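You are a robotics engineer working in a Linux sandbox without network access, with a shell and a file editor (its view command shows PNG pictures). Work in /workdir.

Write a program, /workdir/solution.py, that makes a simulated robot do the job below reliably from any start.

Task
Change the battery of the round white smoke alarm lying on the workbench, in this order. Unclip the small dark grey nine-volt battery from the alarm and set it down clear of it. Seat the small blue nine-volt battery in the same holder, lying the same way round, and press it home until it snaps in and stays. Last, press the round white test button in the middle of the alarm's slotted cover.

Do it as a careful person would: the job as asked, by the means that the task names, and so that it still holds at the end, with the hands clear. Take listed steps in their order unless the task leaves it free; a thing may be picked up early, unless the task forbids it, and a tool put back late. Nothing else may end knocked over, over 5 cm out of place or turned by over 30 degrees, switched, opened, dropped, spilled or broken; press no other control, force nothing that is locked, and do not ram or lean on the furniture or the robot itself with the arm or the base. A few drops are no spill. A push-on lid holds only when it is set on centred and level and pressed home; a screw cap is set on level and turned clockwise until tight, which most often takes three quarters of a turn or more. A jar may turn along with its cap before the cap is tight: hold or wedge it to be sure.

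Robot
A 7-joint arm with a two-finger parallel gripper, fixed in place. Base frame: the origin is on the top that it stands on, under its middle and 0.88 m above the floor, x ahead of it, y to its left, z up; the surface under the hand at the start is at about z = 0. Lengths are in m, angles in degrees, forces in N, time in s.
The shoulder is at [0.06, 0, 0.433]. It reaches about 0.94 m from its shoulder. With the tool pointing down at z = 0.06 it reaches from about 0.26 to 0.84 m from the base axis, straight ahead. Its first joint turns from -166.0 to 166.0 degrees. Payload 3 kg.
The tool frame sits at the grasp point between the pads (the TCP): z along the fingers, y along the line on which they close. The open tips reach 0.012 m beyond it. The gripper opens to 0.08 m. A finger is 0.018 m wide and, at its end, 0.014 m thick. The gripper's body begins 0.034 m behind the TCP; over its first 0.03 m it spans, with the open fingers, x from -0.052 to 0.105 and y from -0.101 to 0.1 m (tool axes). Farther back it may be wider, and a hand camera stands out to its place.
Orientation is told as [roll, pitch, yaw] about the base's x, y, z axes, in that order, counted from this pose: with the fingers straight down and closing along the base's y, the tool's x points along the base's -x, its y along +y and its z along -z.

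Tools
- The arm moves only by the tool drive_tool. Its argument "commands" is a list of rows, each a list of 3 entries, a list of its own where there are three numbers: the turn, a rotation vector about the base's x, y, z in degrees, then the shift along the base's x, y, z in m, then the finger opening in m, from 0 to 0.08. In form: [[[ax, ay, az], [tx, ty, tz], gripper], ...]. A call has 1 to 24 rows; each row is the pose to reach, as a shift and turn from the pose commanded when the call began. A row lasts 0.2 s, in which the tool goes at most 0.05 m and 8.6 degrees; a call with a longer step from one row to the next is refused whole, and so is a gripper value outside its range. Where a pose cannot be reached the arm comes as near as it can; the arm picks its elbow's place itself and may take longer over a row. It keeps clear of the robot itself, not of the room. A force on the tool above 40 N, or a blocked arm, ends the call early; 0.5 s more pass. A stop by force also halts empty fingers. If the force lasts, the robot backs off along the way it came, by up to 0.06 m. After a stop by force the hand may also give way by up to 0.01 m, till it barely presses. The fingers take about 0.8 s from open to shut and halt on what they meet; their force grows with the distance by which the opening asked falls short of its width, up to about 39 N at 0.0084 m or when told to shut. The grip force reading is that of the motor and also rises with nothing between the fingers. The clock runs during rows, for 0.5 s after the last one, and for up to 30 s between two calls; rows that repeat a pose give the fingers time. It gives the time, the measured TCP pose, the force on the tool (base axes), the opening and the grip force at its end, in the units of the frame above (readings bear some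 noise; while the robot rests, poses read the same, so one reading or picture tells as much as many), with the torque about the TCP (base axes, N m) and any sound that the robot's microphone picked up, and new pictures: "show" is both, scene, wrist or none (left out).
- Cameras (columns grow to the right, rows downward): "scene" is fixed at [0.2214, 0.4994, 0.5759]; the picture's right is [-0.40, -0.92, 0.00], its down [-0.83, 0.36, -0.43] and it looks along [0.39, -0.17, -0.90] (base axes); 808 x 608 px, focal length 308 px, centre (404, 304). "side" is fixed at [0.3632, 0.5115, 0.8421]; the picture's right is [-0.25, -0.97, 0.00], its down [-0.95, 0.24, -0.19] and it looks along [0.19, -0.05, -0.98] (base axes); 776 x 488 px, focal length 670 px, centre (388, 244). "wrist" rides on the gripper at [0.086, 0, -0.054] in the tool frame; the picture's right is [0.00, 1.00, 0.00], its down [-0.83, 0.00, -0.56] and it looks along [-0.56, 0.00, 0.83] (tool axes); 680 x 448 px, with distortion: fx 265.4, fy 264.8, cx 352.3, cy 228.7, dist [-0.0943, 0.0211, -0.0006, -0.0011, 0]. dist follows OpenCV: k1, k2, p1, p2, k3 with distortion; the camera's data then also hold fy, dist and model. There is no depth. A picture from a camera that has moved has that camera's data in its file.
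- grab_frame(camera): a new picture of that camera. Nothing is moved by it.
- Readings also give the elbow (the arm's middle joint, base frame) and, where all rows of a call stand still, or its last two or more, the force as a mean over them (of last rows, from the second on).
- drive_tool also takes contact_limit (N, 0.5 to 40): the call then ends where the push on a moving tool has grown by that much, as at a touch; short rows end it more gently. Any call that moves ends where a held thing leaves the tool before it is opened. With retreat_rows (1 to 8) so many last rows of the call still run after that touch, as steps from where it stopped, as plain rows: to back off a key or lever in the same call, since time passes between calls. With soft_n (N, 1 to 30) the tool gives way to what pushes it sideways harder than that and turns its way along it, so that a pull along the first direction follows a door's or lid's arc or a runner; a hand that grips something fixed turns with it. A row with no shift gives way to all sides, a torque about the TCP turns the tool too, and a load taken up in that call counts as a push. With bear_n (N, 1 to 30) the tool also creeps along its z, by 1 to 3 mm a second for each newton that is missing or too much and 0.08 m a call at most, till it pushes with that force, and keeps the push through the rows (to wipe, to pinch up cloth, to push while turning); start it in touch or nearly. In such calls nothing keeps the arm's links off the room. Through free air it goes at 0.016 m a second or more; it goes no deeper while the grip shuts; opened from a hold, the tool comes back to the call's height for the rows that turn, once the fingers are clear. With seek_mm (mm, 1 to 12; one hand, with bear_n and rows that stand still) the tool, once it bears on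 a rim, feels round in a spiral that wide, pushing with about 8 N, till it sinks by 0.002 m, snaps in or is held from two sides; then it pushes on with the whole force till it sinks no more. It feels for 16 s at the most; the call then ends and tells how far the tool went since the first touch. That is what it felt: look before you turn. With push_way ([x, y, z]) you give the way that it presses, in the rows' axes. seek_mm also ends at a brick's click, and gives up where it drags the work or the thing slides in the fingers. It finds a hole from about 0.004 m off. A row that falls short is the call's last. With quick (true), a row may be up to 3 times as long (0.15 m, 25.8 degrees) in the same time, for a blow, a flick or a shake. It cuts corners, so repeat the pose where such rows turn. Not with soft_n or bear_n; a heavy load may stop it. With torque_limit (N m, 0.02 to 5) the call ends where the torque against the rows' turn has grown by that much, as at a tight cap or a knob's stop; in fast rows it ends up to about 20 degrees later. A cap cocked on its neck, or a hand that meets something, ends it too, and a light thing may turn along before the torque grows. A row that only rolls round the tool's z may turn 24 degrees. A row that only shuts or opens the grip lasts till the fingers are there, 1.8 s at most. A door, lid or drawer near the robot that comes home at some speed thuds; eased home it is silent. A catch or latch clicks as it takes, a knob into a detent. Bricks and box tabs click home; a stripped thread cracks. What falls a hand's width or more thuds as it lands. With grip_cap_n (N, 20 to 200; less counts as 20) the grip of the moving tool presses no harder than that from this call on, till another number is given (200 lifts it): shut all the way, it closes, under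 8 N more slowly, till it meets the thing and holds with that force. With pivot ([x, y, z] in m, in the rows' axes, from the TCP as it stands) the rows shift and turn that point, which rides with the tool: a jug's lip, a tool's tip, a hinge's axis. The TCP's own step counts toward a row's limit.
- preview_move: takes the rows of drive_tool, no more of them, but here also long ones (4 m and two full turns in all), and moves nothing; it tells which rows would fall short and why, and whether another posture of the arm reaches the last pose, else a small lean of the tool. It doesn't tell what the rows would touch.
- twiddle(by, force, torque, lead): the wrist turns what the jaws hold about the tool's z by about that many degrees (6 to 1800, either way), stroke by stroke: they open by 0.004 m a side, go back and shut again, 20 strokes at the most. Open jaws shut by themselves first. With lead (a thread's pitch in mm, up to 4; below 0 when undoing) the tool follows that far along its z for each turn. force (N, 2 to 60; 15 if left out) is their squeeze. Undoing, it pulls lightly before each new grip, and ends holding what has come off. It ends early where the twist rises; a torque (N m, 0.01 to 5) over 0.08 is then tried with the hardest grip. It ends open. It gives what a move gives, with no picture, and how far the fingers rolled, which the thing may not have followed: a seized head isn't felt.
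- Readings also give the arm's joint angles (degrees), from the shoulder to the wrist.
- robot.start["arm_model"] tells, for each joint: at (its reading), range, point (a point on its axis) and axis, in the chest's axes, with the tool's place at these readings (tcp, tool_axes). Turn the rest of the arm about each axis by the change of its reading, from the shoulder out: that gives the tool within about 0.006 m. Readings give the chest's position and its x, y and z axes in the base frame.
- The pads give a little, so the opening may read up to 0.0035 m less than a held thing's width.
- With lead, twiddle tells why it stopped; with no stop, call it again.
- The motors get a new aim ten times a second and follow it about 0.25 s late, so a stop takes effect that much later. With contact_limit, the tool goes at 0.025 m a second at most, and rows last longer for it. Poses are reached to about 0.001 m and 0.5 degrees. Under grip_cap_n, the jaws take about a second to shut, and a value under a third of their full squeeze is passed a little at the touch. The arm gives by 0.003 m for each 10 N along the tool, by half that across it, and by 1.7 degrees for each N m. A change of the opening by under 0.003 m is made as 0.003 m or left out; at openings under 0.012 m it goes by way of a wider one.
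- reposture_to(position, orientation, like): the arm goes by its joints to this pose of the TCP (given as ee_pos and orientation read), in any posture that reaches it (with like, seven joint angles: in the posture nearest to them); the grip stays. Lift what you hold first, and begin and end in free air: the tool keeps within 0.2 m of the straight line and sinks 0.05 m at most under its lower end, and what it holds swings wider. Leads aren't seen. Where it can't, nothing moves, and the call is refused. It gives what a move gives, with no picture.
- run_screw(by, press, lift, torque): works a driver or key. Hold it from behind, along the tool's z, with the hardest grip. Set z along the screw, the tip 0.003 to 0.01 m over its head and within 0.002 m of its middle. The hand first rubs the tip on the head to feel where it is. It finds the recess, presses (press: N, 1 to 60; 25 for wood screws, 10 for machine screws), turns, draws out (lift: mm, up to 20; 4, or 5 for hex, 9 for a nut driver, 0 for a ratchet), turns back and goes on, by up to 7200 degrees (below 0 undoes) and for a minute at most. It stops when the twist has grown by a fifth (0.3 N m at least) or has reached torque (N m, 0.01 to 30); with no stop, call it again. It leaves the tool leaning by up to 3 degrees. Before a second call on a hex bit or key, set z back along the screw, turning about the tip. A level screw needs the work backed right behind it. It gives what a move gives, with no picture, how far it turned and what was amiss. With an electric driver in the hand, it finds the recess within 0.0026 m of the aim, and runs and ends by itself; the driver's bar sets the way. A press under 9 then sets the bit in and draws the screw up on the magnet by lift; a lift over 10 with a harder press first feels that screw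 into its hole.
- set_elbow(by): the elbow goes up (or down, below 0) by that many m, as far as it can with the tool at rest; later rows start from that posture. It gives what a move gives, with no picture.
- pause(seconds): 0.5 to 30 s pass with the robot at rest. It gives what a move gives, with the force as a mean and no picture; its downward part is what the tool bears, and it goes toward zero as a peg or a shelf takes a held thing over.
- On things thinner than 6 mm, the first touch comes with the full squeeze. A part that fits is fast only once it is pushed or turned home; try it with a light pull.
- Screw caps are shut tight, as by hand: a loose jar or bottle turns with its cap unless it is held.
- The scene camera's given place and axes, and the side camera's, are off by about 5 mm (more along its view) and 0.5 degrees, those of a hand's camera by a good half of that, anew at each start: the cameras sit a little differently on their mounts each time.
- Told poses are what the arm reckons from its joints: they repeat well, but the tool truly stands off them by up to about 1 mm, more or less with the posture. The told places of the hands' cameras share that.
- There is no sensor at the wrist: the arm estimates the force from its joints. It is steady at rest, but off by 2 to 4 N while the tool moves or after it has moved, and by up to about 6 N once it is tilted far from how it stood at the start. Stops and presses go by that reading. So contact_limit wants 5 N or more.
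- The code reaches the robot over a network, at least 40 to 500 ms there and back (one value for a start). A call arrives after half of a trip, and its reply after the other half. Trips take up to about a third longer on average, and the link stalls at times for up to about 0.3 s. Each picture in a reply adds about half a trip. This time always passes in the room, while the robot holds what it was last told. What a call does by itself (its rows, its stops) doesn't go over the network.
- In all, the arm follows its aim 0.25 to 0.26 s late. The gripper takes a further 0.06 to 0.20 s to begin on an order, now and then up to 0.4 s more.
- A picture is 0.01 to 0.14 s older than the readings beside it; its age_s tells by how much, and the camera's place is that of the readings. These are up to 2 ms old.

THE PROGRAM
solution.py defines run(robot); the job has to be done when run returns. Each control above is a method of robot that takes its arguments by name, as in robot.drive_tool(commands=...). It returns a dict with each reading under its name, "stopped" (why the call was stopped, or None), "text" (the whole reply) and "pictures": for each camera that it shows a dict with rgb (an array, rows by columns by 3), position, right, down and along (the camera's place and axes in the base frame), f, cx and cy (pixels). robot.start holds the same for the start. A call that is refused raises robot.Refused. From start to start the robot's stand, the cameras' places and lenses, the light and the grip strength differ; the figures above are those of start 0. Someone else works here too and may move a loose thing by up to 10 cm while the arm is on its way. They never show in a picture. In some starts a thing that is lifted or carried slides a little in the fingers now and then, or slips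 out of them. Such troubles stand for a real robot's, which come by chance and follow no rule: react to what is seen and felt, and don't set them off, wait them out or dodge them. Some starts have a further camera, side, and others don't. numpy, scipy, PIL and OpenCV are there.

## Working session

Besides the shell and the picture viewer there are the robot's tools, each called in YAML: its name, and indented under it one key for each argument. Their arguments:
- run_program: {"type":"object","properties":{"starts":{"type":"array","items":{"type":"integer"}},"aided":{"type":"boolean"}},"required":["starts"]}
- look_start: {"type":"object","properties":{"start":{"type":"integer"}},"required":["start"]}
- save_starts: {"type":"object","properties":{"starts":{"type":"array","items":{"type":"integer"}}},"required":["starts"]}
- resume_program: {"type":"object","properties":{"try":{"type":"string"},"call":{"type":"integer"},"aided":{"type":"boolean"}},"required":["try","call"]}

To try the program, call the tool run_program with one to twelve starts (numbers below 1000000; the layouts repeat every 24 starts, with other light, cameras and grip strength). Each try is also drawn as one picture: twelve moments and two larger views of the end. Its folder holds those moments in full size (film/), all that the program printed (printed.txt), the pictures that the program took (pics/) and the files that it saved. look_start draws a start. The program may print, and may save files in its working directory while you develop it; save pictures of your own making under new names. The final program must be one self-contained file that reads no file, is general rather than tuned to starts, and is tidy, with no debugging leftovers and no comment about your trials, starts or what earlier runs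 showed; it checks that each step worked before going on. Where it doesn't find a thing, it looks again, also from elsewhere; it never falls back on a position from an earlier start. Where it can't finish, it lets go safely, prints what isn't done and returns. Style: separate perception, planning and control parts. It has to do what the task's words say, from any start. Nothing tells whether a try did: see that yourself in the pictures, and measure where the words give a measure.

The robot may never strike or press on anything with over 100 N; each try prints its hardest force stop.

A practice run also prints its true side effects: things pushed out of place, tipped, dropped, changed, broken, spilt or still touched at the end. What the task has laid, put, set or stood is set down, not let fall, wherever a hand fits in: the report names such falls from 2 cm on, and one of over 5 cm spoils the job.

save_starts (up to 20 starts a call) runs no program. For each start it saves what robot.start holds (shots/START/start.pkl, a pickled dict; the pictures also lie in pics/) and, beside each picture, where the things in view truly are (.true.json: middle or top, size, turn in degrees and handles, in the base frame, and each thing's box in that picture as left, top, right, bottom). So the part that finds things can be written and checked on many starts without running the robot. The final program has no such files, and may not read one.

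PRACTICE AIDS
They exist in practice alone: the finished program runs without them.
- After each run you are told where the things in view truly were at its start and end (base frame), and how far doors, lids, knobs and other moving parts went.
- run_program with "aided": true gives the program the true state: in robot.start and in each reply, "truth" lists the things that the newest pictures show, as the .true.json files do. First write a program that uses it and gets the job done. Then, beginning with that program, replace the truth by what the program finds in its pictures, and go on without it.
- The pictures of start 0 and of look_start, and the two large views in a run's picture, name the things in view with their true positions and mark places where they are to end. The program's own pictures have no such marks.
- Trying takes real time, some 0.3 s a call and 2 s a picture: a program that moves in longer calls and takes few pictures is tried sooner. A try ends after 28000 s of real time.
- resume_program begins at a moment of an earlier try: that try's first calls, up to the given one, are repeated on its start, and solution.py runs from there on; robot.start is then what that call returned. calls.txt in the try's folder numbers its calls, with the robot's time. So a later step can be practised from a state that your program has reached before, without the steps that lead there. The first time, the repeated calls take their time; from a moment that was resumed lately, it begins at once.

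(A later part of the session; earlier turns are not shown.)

```bash
cd /workdir && ls && cat src/1_geometry.py
```

```text
ctl.py
mont.py
per.py
pics
runs
shots
solution.py
src
start0
summ.py
t1.py
t2.py
t3.py
t4.py
t5.py
tl.py
v
vis.py
"""Change the nine-volt battery of a smoke alarm and press its test button.

The alarm lies loose and is lighter than its clip is strong, so the old battery is levered
out: the fingertips bear on the alarm's plate and the hand rocks over their edge. The new one
is laid on the holder, checked by camera, and pressed home with the shut fingers.

Lengths are in m, angles in degrees, forces in N.
"""
import itertools
from dataclasses import dataclass

import cv2
import numpy as np
from scipy import ndimage
from scipy.optimize import least_squares
from scipy.spatial.transform import Rotation


# ======================================================================================
# Geometry
# ======================================================================================

class Pose:
    """A rigid frame, given by its origin and by its axes as the columns of a matrix."""

    def __init__(self, position=(0.0, 0.0, 0.0), axes=np.eye(3)):
        self.position = np.array(position, float)
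        self.axes = np.array(axes, float)

    @classmethod
    def of(cls, position=(0.0, 0.0, 0.0), yaw=0.0, pitch=0.0, roll=0.0):
        return cls(position, Rotation.from_euler("xyz", [roll, pitch, yaw], degrees=True).as_matrix())

    def __matmul__(self, other):
        return Pose(self.apply(other.position), self.axes @ other.axes)

    def inverse(self):
        return Pose(-self.position @ self.axes, self.axes.T)

    def apply(self, points):
        return np.asarray(points, float) @ self.axes.T + self.position

    def shifted(self, shift):
        return Pose(self.position + shift, self.axes)

    def raised(self, height):
        return self.shifted([0.0, 0.0, height])

    def at_height(self, z):
        return self.raised(z - self.position[2])

    def nudged(self, step):
        """The frame after a shift step[:3] and a turn step[3:], both in its own axes."""
        return self @ Pose(step[:3], Rotation.from_rotvec(step[3:], degrees=True).as_matrix())

    @property
    def angles(self):
        """Roll, pitch and yaw."""
        (xx, _, _), (yx, _, _), (zx, zy, zz) = self.axes
        return np.degrees([np.arctan2(zy, zz), np.arctan2(-zx, np.hypot(zy, zz)), np.arctan2(yx, xx)])

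    @property
    def yaw(self):
        return self.angles[2]

    @property
    def tilt(self):
        return np.degrees(np.arccos(np.clip(self.axes[2, 2], -1.0, 1.0)))


@dataclass
class Box:
    pose: Pose
    half: np.ndarray

    def hides(self, eye, points, margin):
        """Which points lie behind the box, grown by a margin, as seen from the eye."""
        local = self.pose.inverse()
        start = local.apply(eye)
        rays = local.apply(points) - start + 1e-12
        near, far = (-self.half - margin - start) / rays, (self.half + margin - start) / rays
        enter = np.minimum(near, far).max(axis=-1)
        leave = np.maximum(near, far).min(axis=-1)
        return (enter < leave) & (enter < 1.0) & (leave > 0.0)


def first(pair):
    return pair[0]


def wrap(angle):
    return (angle + 180.0) % 360.0 - 180.0


def unit(vectors):
    return vectors / (np.linalg.norm(vectors, axis=-1, keepdims=True) + 1e-12)


def heading(angle):
    return np.array([np.cos(np.radians(angle)), np.sin(np.radians(angle)), 0.0])


def bearing(point):
    return np.degrees(np.arctan2(point[1], point[0]))


def level_distance(a, b):
    return np.linalg.norm((np.asarray(a) - np.asarray(b))[..., :2], axis=-1)


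def corners(half):
    return np.array(list(itertools.product((-1, 1), repeat=3))) * half


def rectangle(x, y, half_x, half_y, z):
    return np.array([[x + i * half_x, y + j * half_y, z] for i, j in ((-1, -1), (1, -1), (1, 1), (-1, 1))])


def circle(x, y, radius, z, count=24):
    return np.array([[x, y, z] + radius * heading(a) for a in np.arange(count) * 360.0 / count])


# The hand's frame sits at the grasp point: y along the closing line, z up along the fingers,
# the camera on the side of -x.
TIP_REACH = 0.012
FINGER_HALF_WIDTH = 0.009
FINGER_THICKNESS = 0.014
HAND_CAMERA = np.array([-0.086, 0.0, 0.054])

# A battery's frame sits in its middle: x toward the terminals, z out of the printed face.
BATTERY_HALF = np.array([0.0225, 0.013, 0.0085])
BATTERY_ROUNDING = 0.002

# The alarm's frame sits on the bench under its middle: x along the holder, y from cover to holder.
ALARM_RADIUS = 0.064
PLATE_TOP = 0.023
COVER_TOP = 0.034
BUTTON_TOP = 0.038
HOLDER_Y = 0.026
COVER_Y = -0.026
COVER = Box(Pose([0.0, COVER_Y, (PLATE_TOP + COVER_TOP) / 2]),
            np.array([0.036, 0.024, (COVER_TOP - PLATE_TOP) / 2]))
SEAT = Pose([0.0, HOLDER_Y, PLATE_TOP + BATTERY_HALF[2]])
BUTTON = np.array([0.0, COVER_Y, BUTTON_TOP])


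def finger_boxes(hand, gap):
    """Each finger as its tip and the arm that flares out from it to the hand's body."""
    boxes = []
    for side in (-1, 1):
        tip = Pose([0.0, side * (gap + FINGER_THICKNESS) / 2, -0.002])
        arm = Pose.of([0.0, side * (gap / 2 + 0.022), 0.021], roll=-side * 32.0)
        boxes.append(Box(hand @ tip, np.array([FINGER_HALF_WIDTH, FINGER_THICKNESS / 2, 0.010])))
        boxes.append(Box(hand @ arm, np.array([0.011, 0.008, 0.020])))
    return boxes
```

```bash
cd /workdir && cat src/2_perception.py
```

```text
# ======================================================================================
# Perception
# ======================================================================================

SEARCH_RANGE, SEARCH_STEP = 1.08, 0.003
DARK, LIGHT = 0.2, 1.0
PAD = rectangle(0.0, HOLDER_Y, 0.0265, 0.0155, PLATE_TOP)
SLOTS = [rectangle(side * x, COVER_Y, 0.001, 0.018, COVER_TOP)
         for side in (-1, 1) for x in (0.0195, 0.0245, 0.0295)]
DOTS = [circle(0.047, -0.012, 0.004, PLATE_TOP, 10), circle(-0.047, -0.012, 0.003, PLATE_TOP, 10)]


def label_strokes():
    """The print "9 V" on a battery's top, as four-sided pieces whose long sides are its edges."""
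    loop = [[-7.25, 2.1] + 2.85 * heading(a)[:2] for a in range(0, 361, 30)]
    tail = [[-4.2, 1.0], [-4.3, -1.5], [-5.2, -3.6], [-7.2, -4.5], [-8.9, -4.0], [-9.9, -2.8]]
    pieces = []
    for line in (loop, tail, [[2.6, 5.7], [6.7, -5.3]], [[10.8, 5.7], [6.9, -5.3]]):
        points = np.column_stack([np.array(line) / 1000.0, np.full(len(line), BATTERY_HALF[2])])
        side = 0.00115 * unit(np.cross([0.0, 0.0, 1.0], np.gradient(points, axis=0)))
        pieces += [np.array([a - s, b - t, b + t, a + s])
                   for a, b, s, t in zip(points, points[1:], side, side[1:])]
    return pieces


LABEL = label_strokes()


def battery_faces(labelled=True):
    """A battery as convex patches with their shades, in the order in which they are painted."""
    return [(corners(BATTERY_HALF - 0.0004), DARK)] + [(piece, LIGHT) for piece in LABEL if labelled]


def alarm_faces(loaded):
    faces = [(PAD, DARK)] + [(dot, DARK) for dot in DOTS]
    if loaded:
        faces.append((SEAT.apply(corners(BATTERY_HALF)), DARK))
        faces.append((SEAT.apply(rectangle(0.0, 0.0, 0.011, 0.005, BATTERY_HALF[2])), 0.5))
    return faces + [(slot, 0.5) for slot in SLOTS]


@dataclass
class Edges:
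    """Points on an object's edges, each with the edge's direction and the way to its light side."""
    points: np.ndarray
    along: np.ndarray
    lighter: np.ndarray

    @classmethod
    def of_line(cls, a, b, lighter, spacing):
        count = max(1, round(np.linalg.norm(b - a) / spacing))
        points = a + np.outer((np.arange(count) + 0.5) / count, b - a)
        return cls(points, np.tile(unit(b - a), (count, 1)), np.tile(unit(lighter), (count, 1)))

    @classmethod
    def of_patches(cls, patches, shade, spacing, sides=(0, 1, 2, 3)):
        """The borders of level, anticlockwise four-sided patches of the given shade."""
        up = [0.0, 0.0, 1.0 if shade == DARK else -1.0]
        ends = [(patch[i], patch[(i + 1) % 4]) for patch in patches for i in sides]
        return cls.join([cls.of_line(a, b, np.cross(b - a, up), spacing) for a, b in ends])

    @classmethod
    def join(cls, parts):
        return cls(*(np.concatenate([getattr(part, name) for part in parts])
                     for name in ("points", "along", "lighter")))

    def select(self, keep):
        return Edges(self.points[keep], self.along[keep], self.lighter[keep])


ALARM_EDGES = Edges.join([Edges.of_patches(SLOTS, DARK, 0.005, (1, 3)),
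                          Edges.of_patches(SLOTS + SLOTS + SLOTS, DARK, 0.005, (0, 2)),
                          Edges.of_patches([PAD], DARK, 0.0025)])
LABEL_EDGES = Edges.of_patches(LABEL, LIGHT, 0.002, (0, 2))


def battery_outline(eye):
    """The outline of a battery's rounded box as seen from a point in the battery's frame."""
    core, parts = BATTERY_HALF - BATTERY_ROUNDING, []
    for axis, first, second in itertools.product(range(3), (-1, 1), (-1, 1)):
        i, j = (axis + 1) % 3, (axis + 2) % 3
        if (first * eye[i] > BATTERY_HALF[i]) == (second * eye[j] > BATTERY_HALF[j]):
            continue
        middle, reach = np.zeros(3), np.eye(3)[axis] * core[axis]
        middle[i], middle[j] = first * core[i], second * core[j]
        outward = unit(np.cross(reach, middle - eye))
        outward *= np.sign(outward @ middle)
        middle += BATTERY_ROUNDING * outward
        parts.append(Edges.of_line(middle - reach, middle + reach, outward, 0.0015))
    return Edges.join(parts)


class View:
    """One picture with its camera; for the hand's camera also with the fingers that are in it."""

    def __init__(self, picture, hand=None, gap=None, mount=np.zeros(6)):
        self.rgb = picture["rgb"].astype(np.float32)
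        self.told = Pose(picture["position"], np.column_stack([picture[k] for k in ("right", "down", "along")]))
        self.camera = self.told.nudged(mount)
        self.focal = np.array([picture["f"], picture.get("fy", picture["f"])])
        self.centre = np.array([picture["cx"], picture["cy"]])
        self.distortion = picture.get("dist", np.zeros(5))
        self.hand = hand
        self.fingers = [] if hand is None else finger_boxes(hand, gap)
        self.rows_in_use = self.rgb.shape[0] * (1.0 if hand is None else 0.92)
        self.red = self.rgb[..., 0].copy()
        self.unblue = self.rgb[..., 0] - self.rgb[..., 2]

    @property
    def eye(self):
        return self.camera.position

    def project(self, points, camera=None):
        local = (camera or self.camera).inverse().apply(points)
        depth = np.maximum(local[..., 2], 1e-3)
        x, y = np.clip(local[..., 0] / depth, -3.0, 3.0), np.clip(local[..., 1] / depth, -3.0, 3.0)
        k1, k2, p1, p2, k3 = self.distortion
        r2 = x * x + y * y
        radial = 1.0 + r2 * (k1 + r2 * (k2 + r2 * k3))
        bent = [x * radial + 2 * p1 * x * y + p2 * (r2 + 2 * x * x),
                y * radial + 2 * p2 * x * y + p1 * (r2 + 2 * y * y)]
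        return np.stack(bent, axis=-1) * self.focal + self.centre

    def shows(self, points, obstacles=(), margin=0.0015):
        u, v = np.moveaxis(self.project(points), -1, 0)
        shown = (u > 2) & (u < self.rgb.shape[1] - 3) & (v > 2) & (v < self.rows_in_use - 3)
        for box in [*self.fingers, *obstacles]:
            shown &= ~box.hides(self.eye, points, margin)
        return shown

    def sample(self, image, points):
        pixels = self.project(points).astype(np.float32)
        return cv2.remap(image, pixels[..., 0], pixels[..., 1], cv2.INTER_LINEAR, borderMode=cv2.BORDER_REPLICATE)

    def pixel_size(self, point):
        return np.linalg.norm(point - self.eye) / self.focal[0]

    def onto_plane(self, points, z):
        """Where the lines of sight through the points meet the level plane at z."""
        rays = points - self.eye
        return self.eye + rays * ((z - self.eye[2]) / rays[..., 2:])


def raster_middle(half, step):
    return np.round(np.broadcast_to(half, 2) / step).astype(int)


def plane_grid(frame, half, step):
    """Points of a raster in a frame's xy plane: columns along x, rows along y."""
    x, y = np.meshgrid(*(np.arange(-count, count + 1) * step for count in raster_middle(half, step)))
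    return frame.apply(np.stack([x, y, np.zeros_like(x)], axis=-1))


def level_picture(view, grid, step):
    """The red channel on a raster, divided by the light ground so that soft shadows drop out."""
    image, shown = view.sample(view.red, grid), view.shows(grid, margin=0.003)
    if not shown.any():
        return np.ones_like(image)
    image[~shown] = np.median(image[shown])
    width = int(0.05 / step) | 1
    ground = cv2.morphologyEx(cv2.GaussianBlur(image, (0, 0), 1.5), cv2.MORPH_CLOSE, np.ones((width, width), np.uint8))
    flat = image / (cv2.GaussianBlur(ground, (0, 0), width / 8) + 10.0)
    flat[~shown] = np.percentile(flat[shown], 60)
    return flat


def strongest(strength, grid, least, count):
    """The peaks of a raster, with their places, as far as the arm could get to them."""
    distance = np.linalg.norm(grid[..., :2], axis=-1)
    peaks = (strength == ndimage.maximum_filter(strength, 11)) & (strength > least)
    peaks &= (distance > 0.2) & (distance < 1.0)
    return sorted(zip(strength[peaks], grid[peaks]), key=first, reverse=True)[:count]


def dark_spots(view):
    """Battery-sized dark spots on a light ground."""
    grid = plane_grid(Pose([0.0, 0.0, 2 * BATTERY_HALF[2]]), SEARCH_RANGE, SEARCH_STEP)
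    darkness = 1.0 - level_picture(view, grid, SEARCH_STEP)
    narrow, wide = (cv2.GaussianBlur(darkness, (0, 0), blur / SEARCH_STEP) for blur in (0.009, 0.028))
    return strongest(narrow - wide, grid, 0.1, 12)


def white_discs(view):
    """Discs of the alarm's size that are less yellow than the wood around them."""
    grid = plane_grid(Pose([0.0, 0.0, 0.015]), SEARCH_RANGE, SEARCH_STEP)
    rgb, shown = view.sample(view.rgb, grid), view.shows(grid)
    warmth = (rgb[..., 0] - rgb[..., 2]) / (rgb[..., 0] + rgb[..., 2] + 40.0)
    usual = cv2.medianBlur(np.clip(128 + 500 * warmth, 0, 255).astype(np.uint8), 75)
    warmth = np.clip(warmth - (usual - 128.0) / 500, -0.05, 0.02) * shown
    warmth = cv2.GaussianBlur(warmth.astype(np.float32), (0, 0), 1.0)
    distance = np.linalg.norm(plane_grid(Pose(), 1.35 * ALARM_RADIUS, SEARCH_STEP), axis=-1)
    disc = (distance > ALARM_RADIUS).astype(np.float32)
    scores = np.pad(cv2.matchTemplate(warmth, disc, cv2.TM_CCOEFF_NORMED), len(disc) // 2)
    return strongest(scores * shown, grid, 0.3, 6)


def paint(patches, ground, half, step):
    """A template of convex patches, given with their shades in the frame of its raster."""
    middle = raster_middle(half, step)
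    canvas = np.full(3 * (2 * middle[::-1] + 1), ground, np.float32)
    for points, shade in patches:
        fine = 3 * (points[:, :2] / step + middle) + 1
        cv2.fillConvexPoly(canvas, cv2.convexHull(np.round(16 * fine).astype(np.int32)), shade, shift=4)
    return cv2.resize(canvas, tuple(2 * middle + 1), interpolation=cv2.INTER_AREA)


def match_faces(view, faces, guess, half, slack, turns):
    """Slide a model, drawn at each turn from a guess, over the picture; give the best score and pose."""
    everything = guess.apply(np.concatenate([points for points, _ in faces]))
    splits = np.cumsum([len(points) for points, _ in faces])[:-1]
    frame = Pose.of([*guess.position[:2], everything[:, 2].mean()], guess.yaw)
    pixel = view.pixel_size(frame.position)
    step = max(np.min(half) / 40, 0.6 * pixel)
    margin = round(slack / step)
    image = level_picture(view, plane_grid(frame, (raster_middle(half, step) + margin) * step, step), step)
    best = (-1.0, guess)
    for turn in turns:
        turning = frame @ Pose.of(yaw=turn) @ frame.inverse()
        drawn = frame.inverse().apply(view.onto_plane(turning.apply(everything), frame.position[2]))
        template = paint(zip(np.split(drawn, splits), (shade for _, shade in faces)), LIGHT, half, step)
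        template = cv2.GaussianBlur(template, (0, 0), max(0.6, 0.8 * pixel / step))
        _, score, _, place = cv2.minMaxLoc(cv2.matchTemplate(image, template, cv2.TM_CCOEFF_NORMED))
        if score > best[0]:
            best = (score, (turning @ guess).shifted(frame.axes[:, :2] @ (np.array(place) - margin) * step))
    return best


@dataclass
class EdgeMatch:
    """Model points, the pixels at which their edges were found, and the edges' normals there."""
    points: np.ndarray
    pixels: np.ndarray
    normals: np.ndarray
    sought: int

    def errors(self, view, pose, camera=None):
        return np.sum((view.project(pose.apply(self.points), camera) - self.pixels) * self.normals, axis=1)


def match_edges(view, image, edges, pose, obstacles, reach):
    """Seek each visible model edge in the image, up to a reach in pixels across it."""
    edges = edges.select(view.shows(pose.apply(edges.points), obstacles))
    if not len(edges.points):
        return EdgeMatch(np.zeros((0, 3)), np.zeros((0, 2)), np.zeros((0, 2)), 0)
    pixels, ahead, aside = (view.project(pose.apply(edges.points + 1e-4 * way))
                            for way in (0.0, edges.along, edges.lighter))
    tangents = unit(ahead - pixels)
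    normals = tangents[:, ::-1] * [1.0, -1.0]
    normals *= np.sign(np.sum(normals * (aside - pixels), axis=1, keepdims=True))
    offsets = np.arange(-reach - 1.5, reach + 1.6, 0.25)
    profiles = 0.0
    for slide in (-1.0, 0.0, 1.0):
        spots = ((pixels + slide * tangents)[:, None] + offsets[:, None] * normals[:, None]).astype(np.float32)
        profiles += cv2.remap(image, spots[..., 0], spots[..., 1], cv2.INTER_LINEAR) / 3.0
    slopes = 4.0 * ndimage.gaussian_filter1d(profiles, 2.5, axis=1, order=1, mode="nearest")
    is_peak = (slopes >= np.roll(slopes, 1, axis=1)) & (slopes > np.roll(slopes, -1, axis=1)) & (abs(offsets) <= reach)
    merit = np.where(is_peak, slopes, 0.0) * np.exp(-0.5 * (offsets / reach) ** 2)
    rows, peak = np.arange(len(merit)), np.clip(merit.argmax(axis=1), 1, len(offsets) - 2)
    before, top, after = (slopes[rows, peak + i] for i in (-1, 0, 1))
    found = offsets[peak] + 0.125 * (after - before) / np.maximum(2 * top - before - after, 1e-6)
    good = merit[rows, peak] > max(3.0, 0.15 * np.percentile(top, 75))
    return EdgeMatch(edges.points[good], (pixels + found[:, None] * normals)[good], normals[good], len(good))


@dataclass
class Sighting:
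    pose: Pose
    support: float
    view: View
    match: EdgeMatch


LYING = np.array([0.02, 0.02, 0.0, 0.0, 0.0, 30.0])
UNSURE = np.array([0.02, 0.02, 0.003, 0.3, 0.3, 30.0])
LOOSE = np.array([0.02, 0.02, 0.02, 30.0, 30.0, 30.0])
GRIPPED = np.array([0.001, 0.02, 0.02, 30.0, 1.0, 1.0])


def fit_edges(view, image, stages, guess, freedom, obstacles=()):
    """Refine a pose in stages, each a function that gives edges for an eye point, and a reach in m.

    The freedom tells how far the pose may stray from the guess in and about its own axes.
    """
    pose, amounts = guess, np.zeros(6)
    for edges_for, reach in stages:
        pixels = max(1.5, reach / view.pixel_size(pose.position))
        match = match_edges(view, image, edges_for(pose.inverse().apply(view.eye)), pose, obstacles, pixels)
        if len(match.points) < 25:
            return Sighting(pose, 0.0, view, match)
        amounts = least_squares(lambda a: np.concatenate([match.errors(view, guess.nudged(a * freedom)), a]),
                                amounts, loss="cauchy", f_scale=max(0.7, pixels / 4), max_nfev=15).x
        pose = guess.nudged(amounts * freedom)
    return Sighting(pose, np.sum(abs(match.errors(view, pose)) < 1.2) / match.sought, view, match)


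def match_alarm(view, guess, slack, turns):
    return max((match_faces(view, alarm_faces(loaded), guess, 0.052, slack, turns) for loaded in (True, False)), key=first)


def spot_alarm(view):
    """The best match of the alarm anywhere in a picture: its score and rough pose."""
    best = (0.0, None)
    for roundness, place in white_discs(view):
        likeness, pose = match_alarm(view, Pose([*place[:2], 0.0]), 0.01, range(0, 360, 10))
        best = max(best, (roundness * likeness, pose), key=first)
    return best


def find_alarm(view, guess=None, obstacles=(), freedom=LYING):
    """The alarm in a close picture, by its slots and its holder: near a guess, or else anywhere.

    Gives a sighting, or None if the alarm is not there.
    """
    guess = guess or spot_alarm(view)[1]
    if guess is None:
        return None
    cover = Pose([0.0, COVER_Y, 0.0])
    slots = [(cover.inverse().apply(slot), DARK) for slot in SLOTS]
    pose = match_faces(view, slots, guess @ cover, (0.034, 0.021), 0.012, np.arange(-12, 13, 1.5))[1] @ cover.inverse()
    obstacles = [*obstacles, Box(pose @ SEAT, BATTERY_HALF),
                 Box(pose @ COVER.pose.raised(-0.002), COVER.half - [0.001, 0.001, 0.0])]
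    edges = ALARM_EDGES.select(view.shows(pose.apply(ALARM_EDGES.points), obstacles))
    sighting = fit_edges(view, view.red, [(lambda eye: edges, reach) for reach in (0.002, 0.0012, 0.001)], pose, freedom)
    return sighting if sighting.support > 0.7 else None


def calibrate(sightings):
    """How the hand's camera truly sits on its mount, from sightings of the alarm out of several sides."""
    usual = np.array([0.002, 0.002, 0.003, 0.3, 0.3, 0.3])
    guess = Pose.of([*sightings[-1].pose.position[:2], 0.0], sightings[-1].pose.yaw)

    def errors(amounts):
        pose = guess.nudged(amounts[6:] * LYING)
        misses = [s.match.errors(s.view, pose, s.view.told.nudged(amounts[:6] * usual)) for s in sightings]
        return np.concatenate([*misses, 3.0 * amounts[:6], 0.01 * amounts[6:]])

    result = least_squares(errors, np.zeros(12), loss="soft_l1")
    return result.x[:6] * usual, guess.nudged(result.x[6:] * LYING), np.median(abs(result.fun))


def is_blue(view, pose):
    top = view.sample(view.rgb, pose.apply(plane_grid(Pose([0.0, 0.0, BATTERY_HALF[2]]), (0.018, 0.01), 0.001)))
    return np.median((top[..., 2] - top[..., 0]) / (top[..., 2] + top[..., 0] + 20.0)) > 0.2


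def label_likeness(view, pose):
    """How well the battery's top shows its print, read the right way round."""
    step, half = 0.0004, np.array([0.015, 0.008])
    top = view.sample(view.red, plane_grid(pose @ Pose([0.0, 0.0, BATTERY_HALF[2]]), half + 0.002, step))
    template = cv2.GaussianBlur(paint([(piece, LIGHT) for piece in LABEL], DARK, half, step), (0, 0), 1.5)
    return cv2.matchTemplate(top, template, cv2.TM_CCOEFF_NORMED).max()


def facing_label(view, pose):
    """Of a battery's pose and the same turned end for end, the one that its print agrees with."""
    return max(((label_likeness(view, p), p) for p in (pose, pose @ Pose.of(yaw=180.0))), key=first)


def fit_battery(view, blue, guess, freedom, obstacles=(), reach=0.003):
    def outline_and_label(eye):
        return Edges.join([battery_outline(eye), LABEL_EDGES])

    stages = [(battery_outline, reach), (battery_outline, reach / 2),
              (outline_and_label, 0.002), (outline_and_label, 0.001)]
    return fit_edges(view, view.unblue if blue else view.red, stages, guess, freedom, obstacles)


def find_battery(view, blue, floor, near=None):
    """A battery that lies print up on a level floor at the given height, or None."""
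    z = floor + BATTERY_HALF[2]
    places = [near] if near is not None else [view.onto_plane(p, z) for _, p in dark_spots(view)]
    found = []
    for place in places:
        score, pose = match_faces(view, battery_faces(), Pose([*place[:2], z]), 0.036, 0.012, range(0, 180, 6))
        if score < 0.55 or is_blue(view, pose) != blue:
            continue
        likeness, pose = facing_label(view, pose)
        sighting = fit_battery(view, blue, pose, LYING)
        if sighting.support > 0.55 and label_likeness(view, sighting.pose) > 0.6:
            found.append((sighting.support, sighting.pose))
    return max(found, key=first)[1] if found else None


def find_held_battery(view, expected):
    """The blue battery between the fingers, where it may have slid or swung; None if it is not there."""
    guesses = [expected @ Pose.of(roll=swing) for swing in (0.0, -12.0, 12.0, -25.0, 25.0, -40.0, 40.0)]
    best = max((fit_battery(view, True, guess, GRIPPED, reach=0.01) for guess in guesses), key=lambda s: s.support)
    return best.pose if best.support > 0.6 else None
```

```bash
cd /workdir && cat tl.py t3.py ctl.py solution.py; ls runs runs/*
```

```text
from per import *
import per,pickle,time
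def hand(r): return Pose.of(r['ee_pos'],*r['orientation'][::-1])
def V(f,m=np.zeros(6)):
    r=pickle.load(open(f,'rb')); return View(r['pictures']['wrist'],hand(r),r['finger_gap'],m)
def S(p): return None if p is None else '%s %s'%(np.round(p.position*1000,1).tolist(),np.round(p.angles,1).tolist())
def draw(s,crop=None,k=3):
    im=cv2.resize(s.view.rgb.astype(np.uint8)[...,::-1],None,fx=k,fy=k,interpolation=cv2.INTER_CUBIC)
    q=s.view.project(s.pose.apply(s.match.points))
    for a,b in zip(q,s.match.pixels):
        cv2.circle(im,tuple(np.round((a+.5)*k-.5).astype(int)),1,(0,0,255),-1); cv2.circle(im,tuple(np.round((b+.5)*k-.5).astype(int)),1,(0,255,0),-1)
    c=np.round(q.mean(0)*k).astype(int) if len(q) else np.array([340*k,224*k]); h=crop or 300
    im=cv2.copyMakeBorder(im,h,h,h,h,0)
    return im[c[1]:c[1]+2*h,c[0]:c[0]+2*h]
from tl import *
ss=[]
ss=[]
for i in range(8):
    t=time.time(); s=find_alarm(V(f'runs/003_start0/a{i}.pkl'),freedom=UNSURE)
    print(i,s and (S(s.pose),'%.2f'%s.support,s.match.sought),round(time.time()-t,1))
    if s: ss.append(s)
m,pose,err=calibrate(ss); print(np.round(m*[1e3,1e3,1e3,1,1,1],2),S(pose),err)
for sub in ([0,1,3],[1,3,6],[0,3,5],[0,1]):
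    m2,p2,e2=calibrate([ss[i] for i in sub]); print(sub,np.round(m2*[1e3,1e3,1e3,1,1,1],2),S(p2),e2)
for i in range(8):
    v=V(f'runs/003_start0/a{i}.pkl',m); s=find_alarm(v,pose); t=time.time()
    print(i,s and (S(s.pose),'%.2f'%s.support),'blue',S(find_battery(v,True,0)),round(time.time()-t,1),'label',np.round([label_likeness(v,pose@SEAT),label_likeness(v,pose@SEAT@Pose.of(yaw=180))],2))
for f in '007_start0/c0 007_start0/c2 007_start0/c4 008_start0/c5 008_start0/c9 008_start0/d3 008_start0/d4'.split():
    v=V(f'runs/{f}.pkl',m); s=find_alarm(v)
    print(f,s and (S(s.pose),'%.2f'%s.support),'blue',S(find_battery(v,True,0)),'onplate',S(find_battery(v,True,0.024)),'dark',S(find_battery(v,False,0)))
rel=Pose.of([.593,.6215,.0169],225,24.8).inverse()@Pose.of([.594,.622,.0085],135)
for f in 'c7 c8 c9 d0'.split():
    v=V(f'runs/008_start0/{f}.pkl',m)
    for d in ([0]*6,[0,.006,-.004,15,0,0]):
        t=time.time(); p=find_held_battery(v,(v.hand@rel).nudged(np.array(d,float))); print(f,S(p),p and S(v.hand.inverse()@p),round(time.time()-t,1))
# residuals by model part
for name,sel in [('slot%+.4f'%x,lambda P,x=x:(abs(P[:,0]-x)<2e-4)&(P[:,2]>.03)) for x in (.0185,.0205,.0235,.0255,.0285,.0305,-.0185,-.0205,-.0285,-.0305)]+[('slotend%+.3f'%y,lambda P,y=y:(abs(P[:,1]-y)<1e-5)) for y in (-.008,-.044,.0105,.0415)]+[('padx%+.4f'%x,lambda P,x=x:(abs(P[:,0]-x)<1e-5)&(P[:,2]<.03)) for x in (.0265,-.0265)]:
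    o=[]
    for s in ss:
        k=sel(s.match.points); cam=s.view.told.nudged(m)
        if k.any(): o.append(-np.median(s.match.errors(s.view,pose,cam)[k])*s.view.pixel_size(pose.position)*1000)
    print(name,np.round(o,2))
import numpy as np, cv2, pickle
from scipy.spatial.transform import Rotation as Rot
R0=np.diag([-1.,1.,-1.])
def rot(rpy): return Rot.from_euler('xyz',rpy,degrees=True)
class Arm:
    def __init__(s,robot):
        s.r=robot; s.last=robot.start
        s.p=np.array(robot.start['ee_pos'],float); s.R=rot(robot.start['orientation']); s.g=robot.start['finger_gap']
        s.n=0
    def go(s,p=None,rpy=None,g=None,step=0.04,hold=0,show=None,**kw):
        p=s.p if p is None else np.array(p,float); R=s.R if rpy is None else rot(rpy)
        if g is not None: s.g=g
        while True:
            d=p-s.p; rv=(R*s.R.inv()).as_rotvec(degrees=True)
            n=max(1,int(np.ceil(max(np.linalg.norm(d)/step,np.linalg.norm(rv)/8))))
            m=min(n,24-hold)
            rows=[[list(rv*i/n),list(d*i/n),s.g] for i in range(1,m+1)]
            if m==n: rows+= [rows[-1]]*hold
            a=dict(kw)
            if show and m==n: a['show']=show
            r=s.r.drive_tool(commands=rows,**a); s.last=r
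            s.p=s.p+d*m/n; s.R=Rot.from_rotvec(rv*m/n,degrees=True)*s.R
            s.log(r)
            if r['stopped']:
                s.p=np.array(r['ee_pos']); return r
            if m==n: return r
    def save(s,name,r=None):
        r=r or s.last
        pickle.dump(r,open(name+'.pkl','wb'))
    def log(s,r):
        ex={k:v for k,v in r.items() if k not in ('stopped', 'text', 'time_s', 'ee_pos', 'orientation', 'force', 'moment', 'finger_gap', 'gripper_force', 'joint angles', 'elbow', "joints allow a turn about the tool's z of", 'chest position', 'chest axes', 'truth', 'pictures','mean force') and not k.startswith('stop')}
        s.n+=1
        print(s.n,r['ee_pos'],r['orientation'],'F',r['force'],'M',r['moment'],'g',r['finger_gap'],r['gripper_force'],(r['stopped'] or '')[:70],ex or '')
        if r.get('pictures'):
            print('     ',[(t['name'][:3],t['centre'],t.get('yaw'),t.get('tilt')) for t in r.get('truth',[]) if t['name']=='smoke alarm' or 'volt' in t['name']])
import numpy as np, cv2, pickle
from scipy.spatial.transform import Rotation as Rot
R0=np.diag([-1.,1.,-1.])
def rot(rpy): return Rot.from_euler('xyz',rpy,degrees=True)
class Arm:
    def __init__(s,robot):
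        s.r=robot; s.last=robot.start
        s.p=np.array(robot.start['ee_pos'],float); s.R=rot(robot.start['orientation']); s.g=robot.start['finger_gap']
        s.n=0
    def go(s,p=None,rpy=None,g=None,step=0.04,hold=0,show=None,**kw):
        p=s.p if p is None else np.array(p,float); R=s.R if rpy is None else rot(rpy)
        if g is not None: s.g=g
        while True:
            d=p-s.p; rv=(R*s.R.inv()).as_rotvec(degrees=True)
            n=max(1,int(np.ceil(max(np.linalg.norm(d)/step,np.linalg.norm(rv)/8))))
            m=min(n,24-hold)
            rows=[[list(rv*i/n),list(d*i/n),s.g] for i in range(1,m+1)]
            if m==n: rows+= [rows[-1]]*hold
            a=dict(kw)
            if show and m==n: a['show']=show
            r=s.r.drive_tool(commands=rows,**a); s.last=r
            s.p=s.p+d*m/n; s.R=Rot.from_rotvec(rv*m/n,degrees=True)*s.R
            s.log(r)
            if r['stopped']:
                s.p=np.array(r['ee_pos']); return r
            if m==n: return r
    def save(s,name,r=None):
        r=r or s.last
        pickle.dump(r,open(name+'.pkl','wb'))
    def log(s,r):
        ex={k:v for k,v in r.items() if k not in ('stopped', 'text', 'time_s', 'ee_pos', 'orientation', 'force', 'moment', 'finger_gap', 'gripper_force', 'joint angles', 'elbow', "joints allow a turn about the tool's z of", 'chest position', 'chest axes', 'truth', 'pictures','mean force') and not k.startswith('stop')}
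        s.n+=1
        print(s.n,r['ee_pos'],r['orientation'],'F',r['force'],'M',r['moment'],'g',r['finger_gap'],r['gripper_force'],(r['stopped'] or '')[:70],ex or '')
        if r.get('pictures'):
            print('     ',[(t['name'][:3],t['centre'],t.get('yaw'),t.get('tilt')) for t in r.get('truth',[]) if t['name']=='smoke alarm' or 'volt' in t['name']])
def run(robot):
    a=Arm(robot); a.log=lambda r:None
    T={t['name']:t for t in robot.start['truth']}
    c=np.array(T['smoke alarm']['centre'])
    ex=np.array([-1,-1,0])/2**.5; ey=np.array([1,-1,0])/2**.5
    ob=c+0.026*ey
    x,y=ob[0],ob[1]
    k={0.402:0,0.3646:1,0.3925:2,0.3657:3}[robot.start['ee_pos'][0]]
    pre,push,p0=[(0,0.004,0),(1,0.004,0),(1,0.004,-8),(0,0.002,-8)][k]
    def show(i,r):
        T={t['name']:t for t in r['truth']}; A=T['smoke alarm']; B=T['old nine volt battery']
        print(i,r['ee_pos'][2],r['orientation'][1],'F',r['force'],'M %.2f'%(np.array(r['moment'])@ex),A['centre'],A['tilt'],B['centre'][2],B['tilt'],r.get('heard',''),(r['stopped'] or '')[17:60])
    a.go([x,y,0.1],[0,p0,-45],g=0.056)
    a.go([x,y,0.041],hold=2,step=0.02)
    a.go(g=0.0,hold=1); a.go(g=0.049,hold=1)
    r=a.go([x,y,0.03],step=0.002,contact_limit=5,show='wrist'); show('touch',r)
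    zc=a.p[2]
    if pre:
        r=a.go(a.p-[0,0,push],step=0.002,show='wrist'); show('push',r)
        r=a.go(g=0.0,hold=1,show='wrist'); show('shut',r)
    else:
        r=a.go(g=0.0,hold=1,show='wrist'); show('shut',r)
        r=a.go(a.p-[0,0,push],step=0.002,show='wrist'); show('push',r)
    P0=a.p.copy(); R0=a.R
    piv=P0+R0.apply([-0.009,0,-0.012])
    for i in range(3,19,3):
        Q=Rot.from_rotvec(ex*i,degrees=True)
        r=a.go(piv+Q.apply(P0-piv),(Q*R0).as_euler('xyz',degrees=True),hold=1,show='wrist'); show(i,r)
        if r['stopped'] or 'heard' in r or r['force'][2]>30: break
    r=a.go(a.p+[0,0,0.012],step=0.004,hold=1,show='wrist'); show('up',r)
runs:
003_start0
004_start0
005_start0
006_start0
007_start0
008_start0
009_start0
010_start0
010_start1
010_start2
010_start3
011_start0
011_start1
011_start2
011_start3

runs/003_start0:
a0.pkl
a1.pkl
a2.pkl
a3.pkl
a4.pkl
a5.pkl
a6.pkl
a7.pkl
calls.txt
film
film.png
pics
printed.txt
solution.py

runs/004_start0:
b0.pkl
b1.pkl
b2.pkl
b3.pkl
calls.txt
film
film.png
pics
printed.txt
solution.py

runs/005_start0:
b1.pkl
b2.pkl
b3.pkl
calls.txt
film
film.png
pics
printed.txt
solution.py

runs/006_start0:
b1.pkl
b2.pkl
b3.pkl
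calls.txt
film
film.png
pics
printed.txt
solution.py

runs/007_start0:
c0.pkl
c1.pkl
c2.pkl
c3.pkl
c4.pkl
c5.pkl
c6.pkl
c7.pkl
c8.pkl
c9.pkl
calls.txt
film
film.png
pics
printed.txt
solution.py

runs/008_start0:
c5.pkl
c6.pkl
c7.pkl
c8.pkl
c9.pkl
calls.txt
d0.pkl
d1.pkl
d2.pkl
d3.pkl
d4.pkl
d5.pkl
d6.pkl
film
film.png
pics
printed.txt
solution.py

runs/009_start0:
calls.txt
d5.pkl
d6.pkl
film
film.png
pics
printed.txt
solution.py

runs/010_start0:
calls.txt
film
film.png
pics
printed.txt
solution.py

runs/010_start1:
calls.txt
film
film.png
pics
printed.txt
solution.py

runs/010_start2:
calls.txt
film
film.png
pics
printed.txt
solution.py

runs/010_start3:
calls.txt
film
film.png
pics
printed.txt
solution.py

runs/011_start0:
calls.txt
film
film.png
pics
printed.txt
solution.py

runs/011_start1:
calls.txt
film
film.png
pics
printed.txt
solution.py

runs/011_start2:
calls.txt
film
film.png
pics
printed.txt
solution.py

runs/011_start3:
calls.txt
film
film.png
pics
printed.txt
solution.py
```

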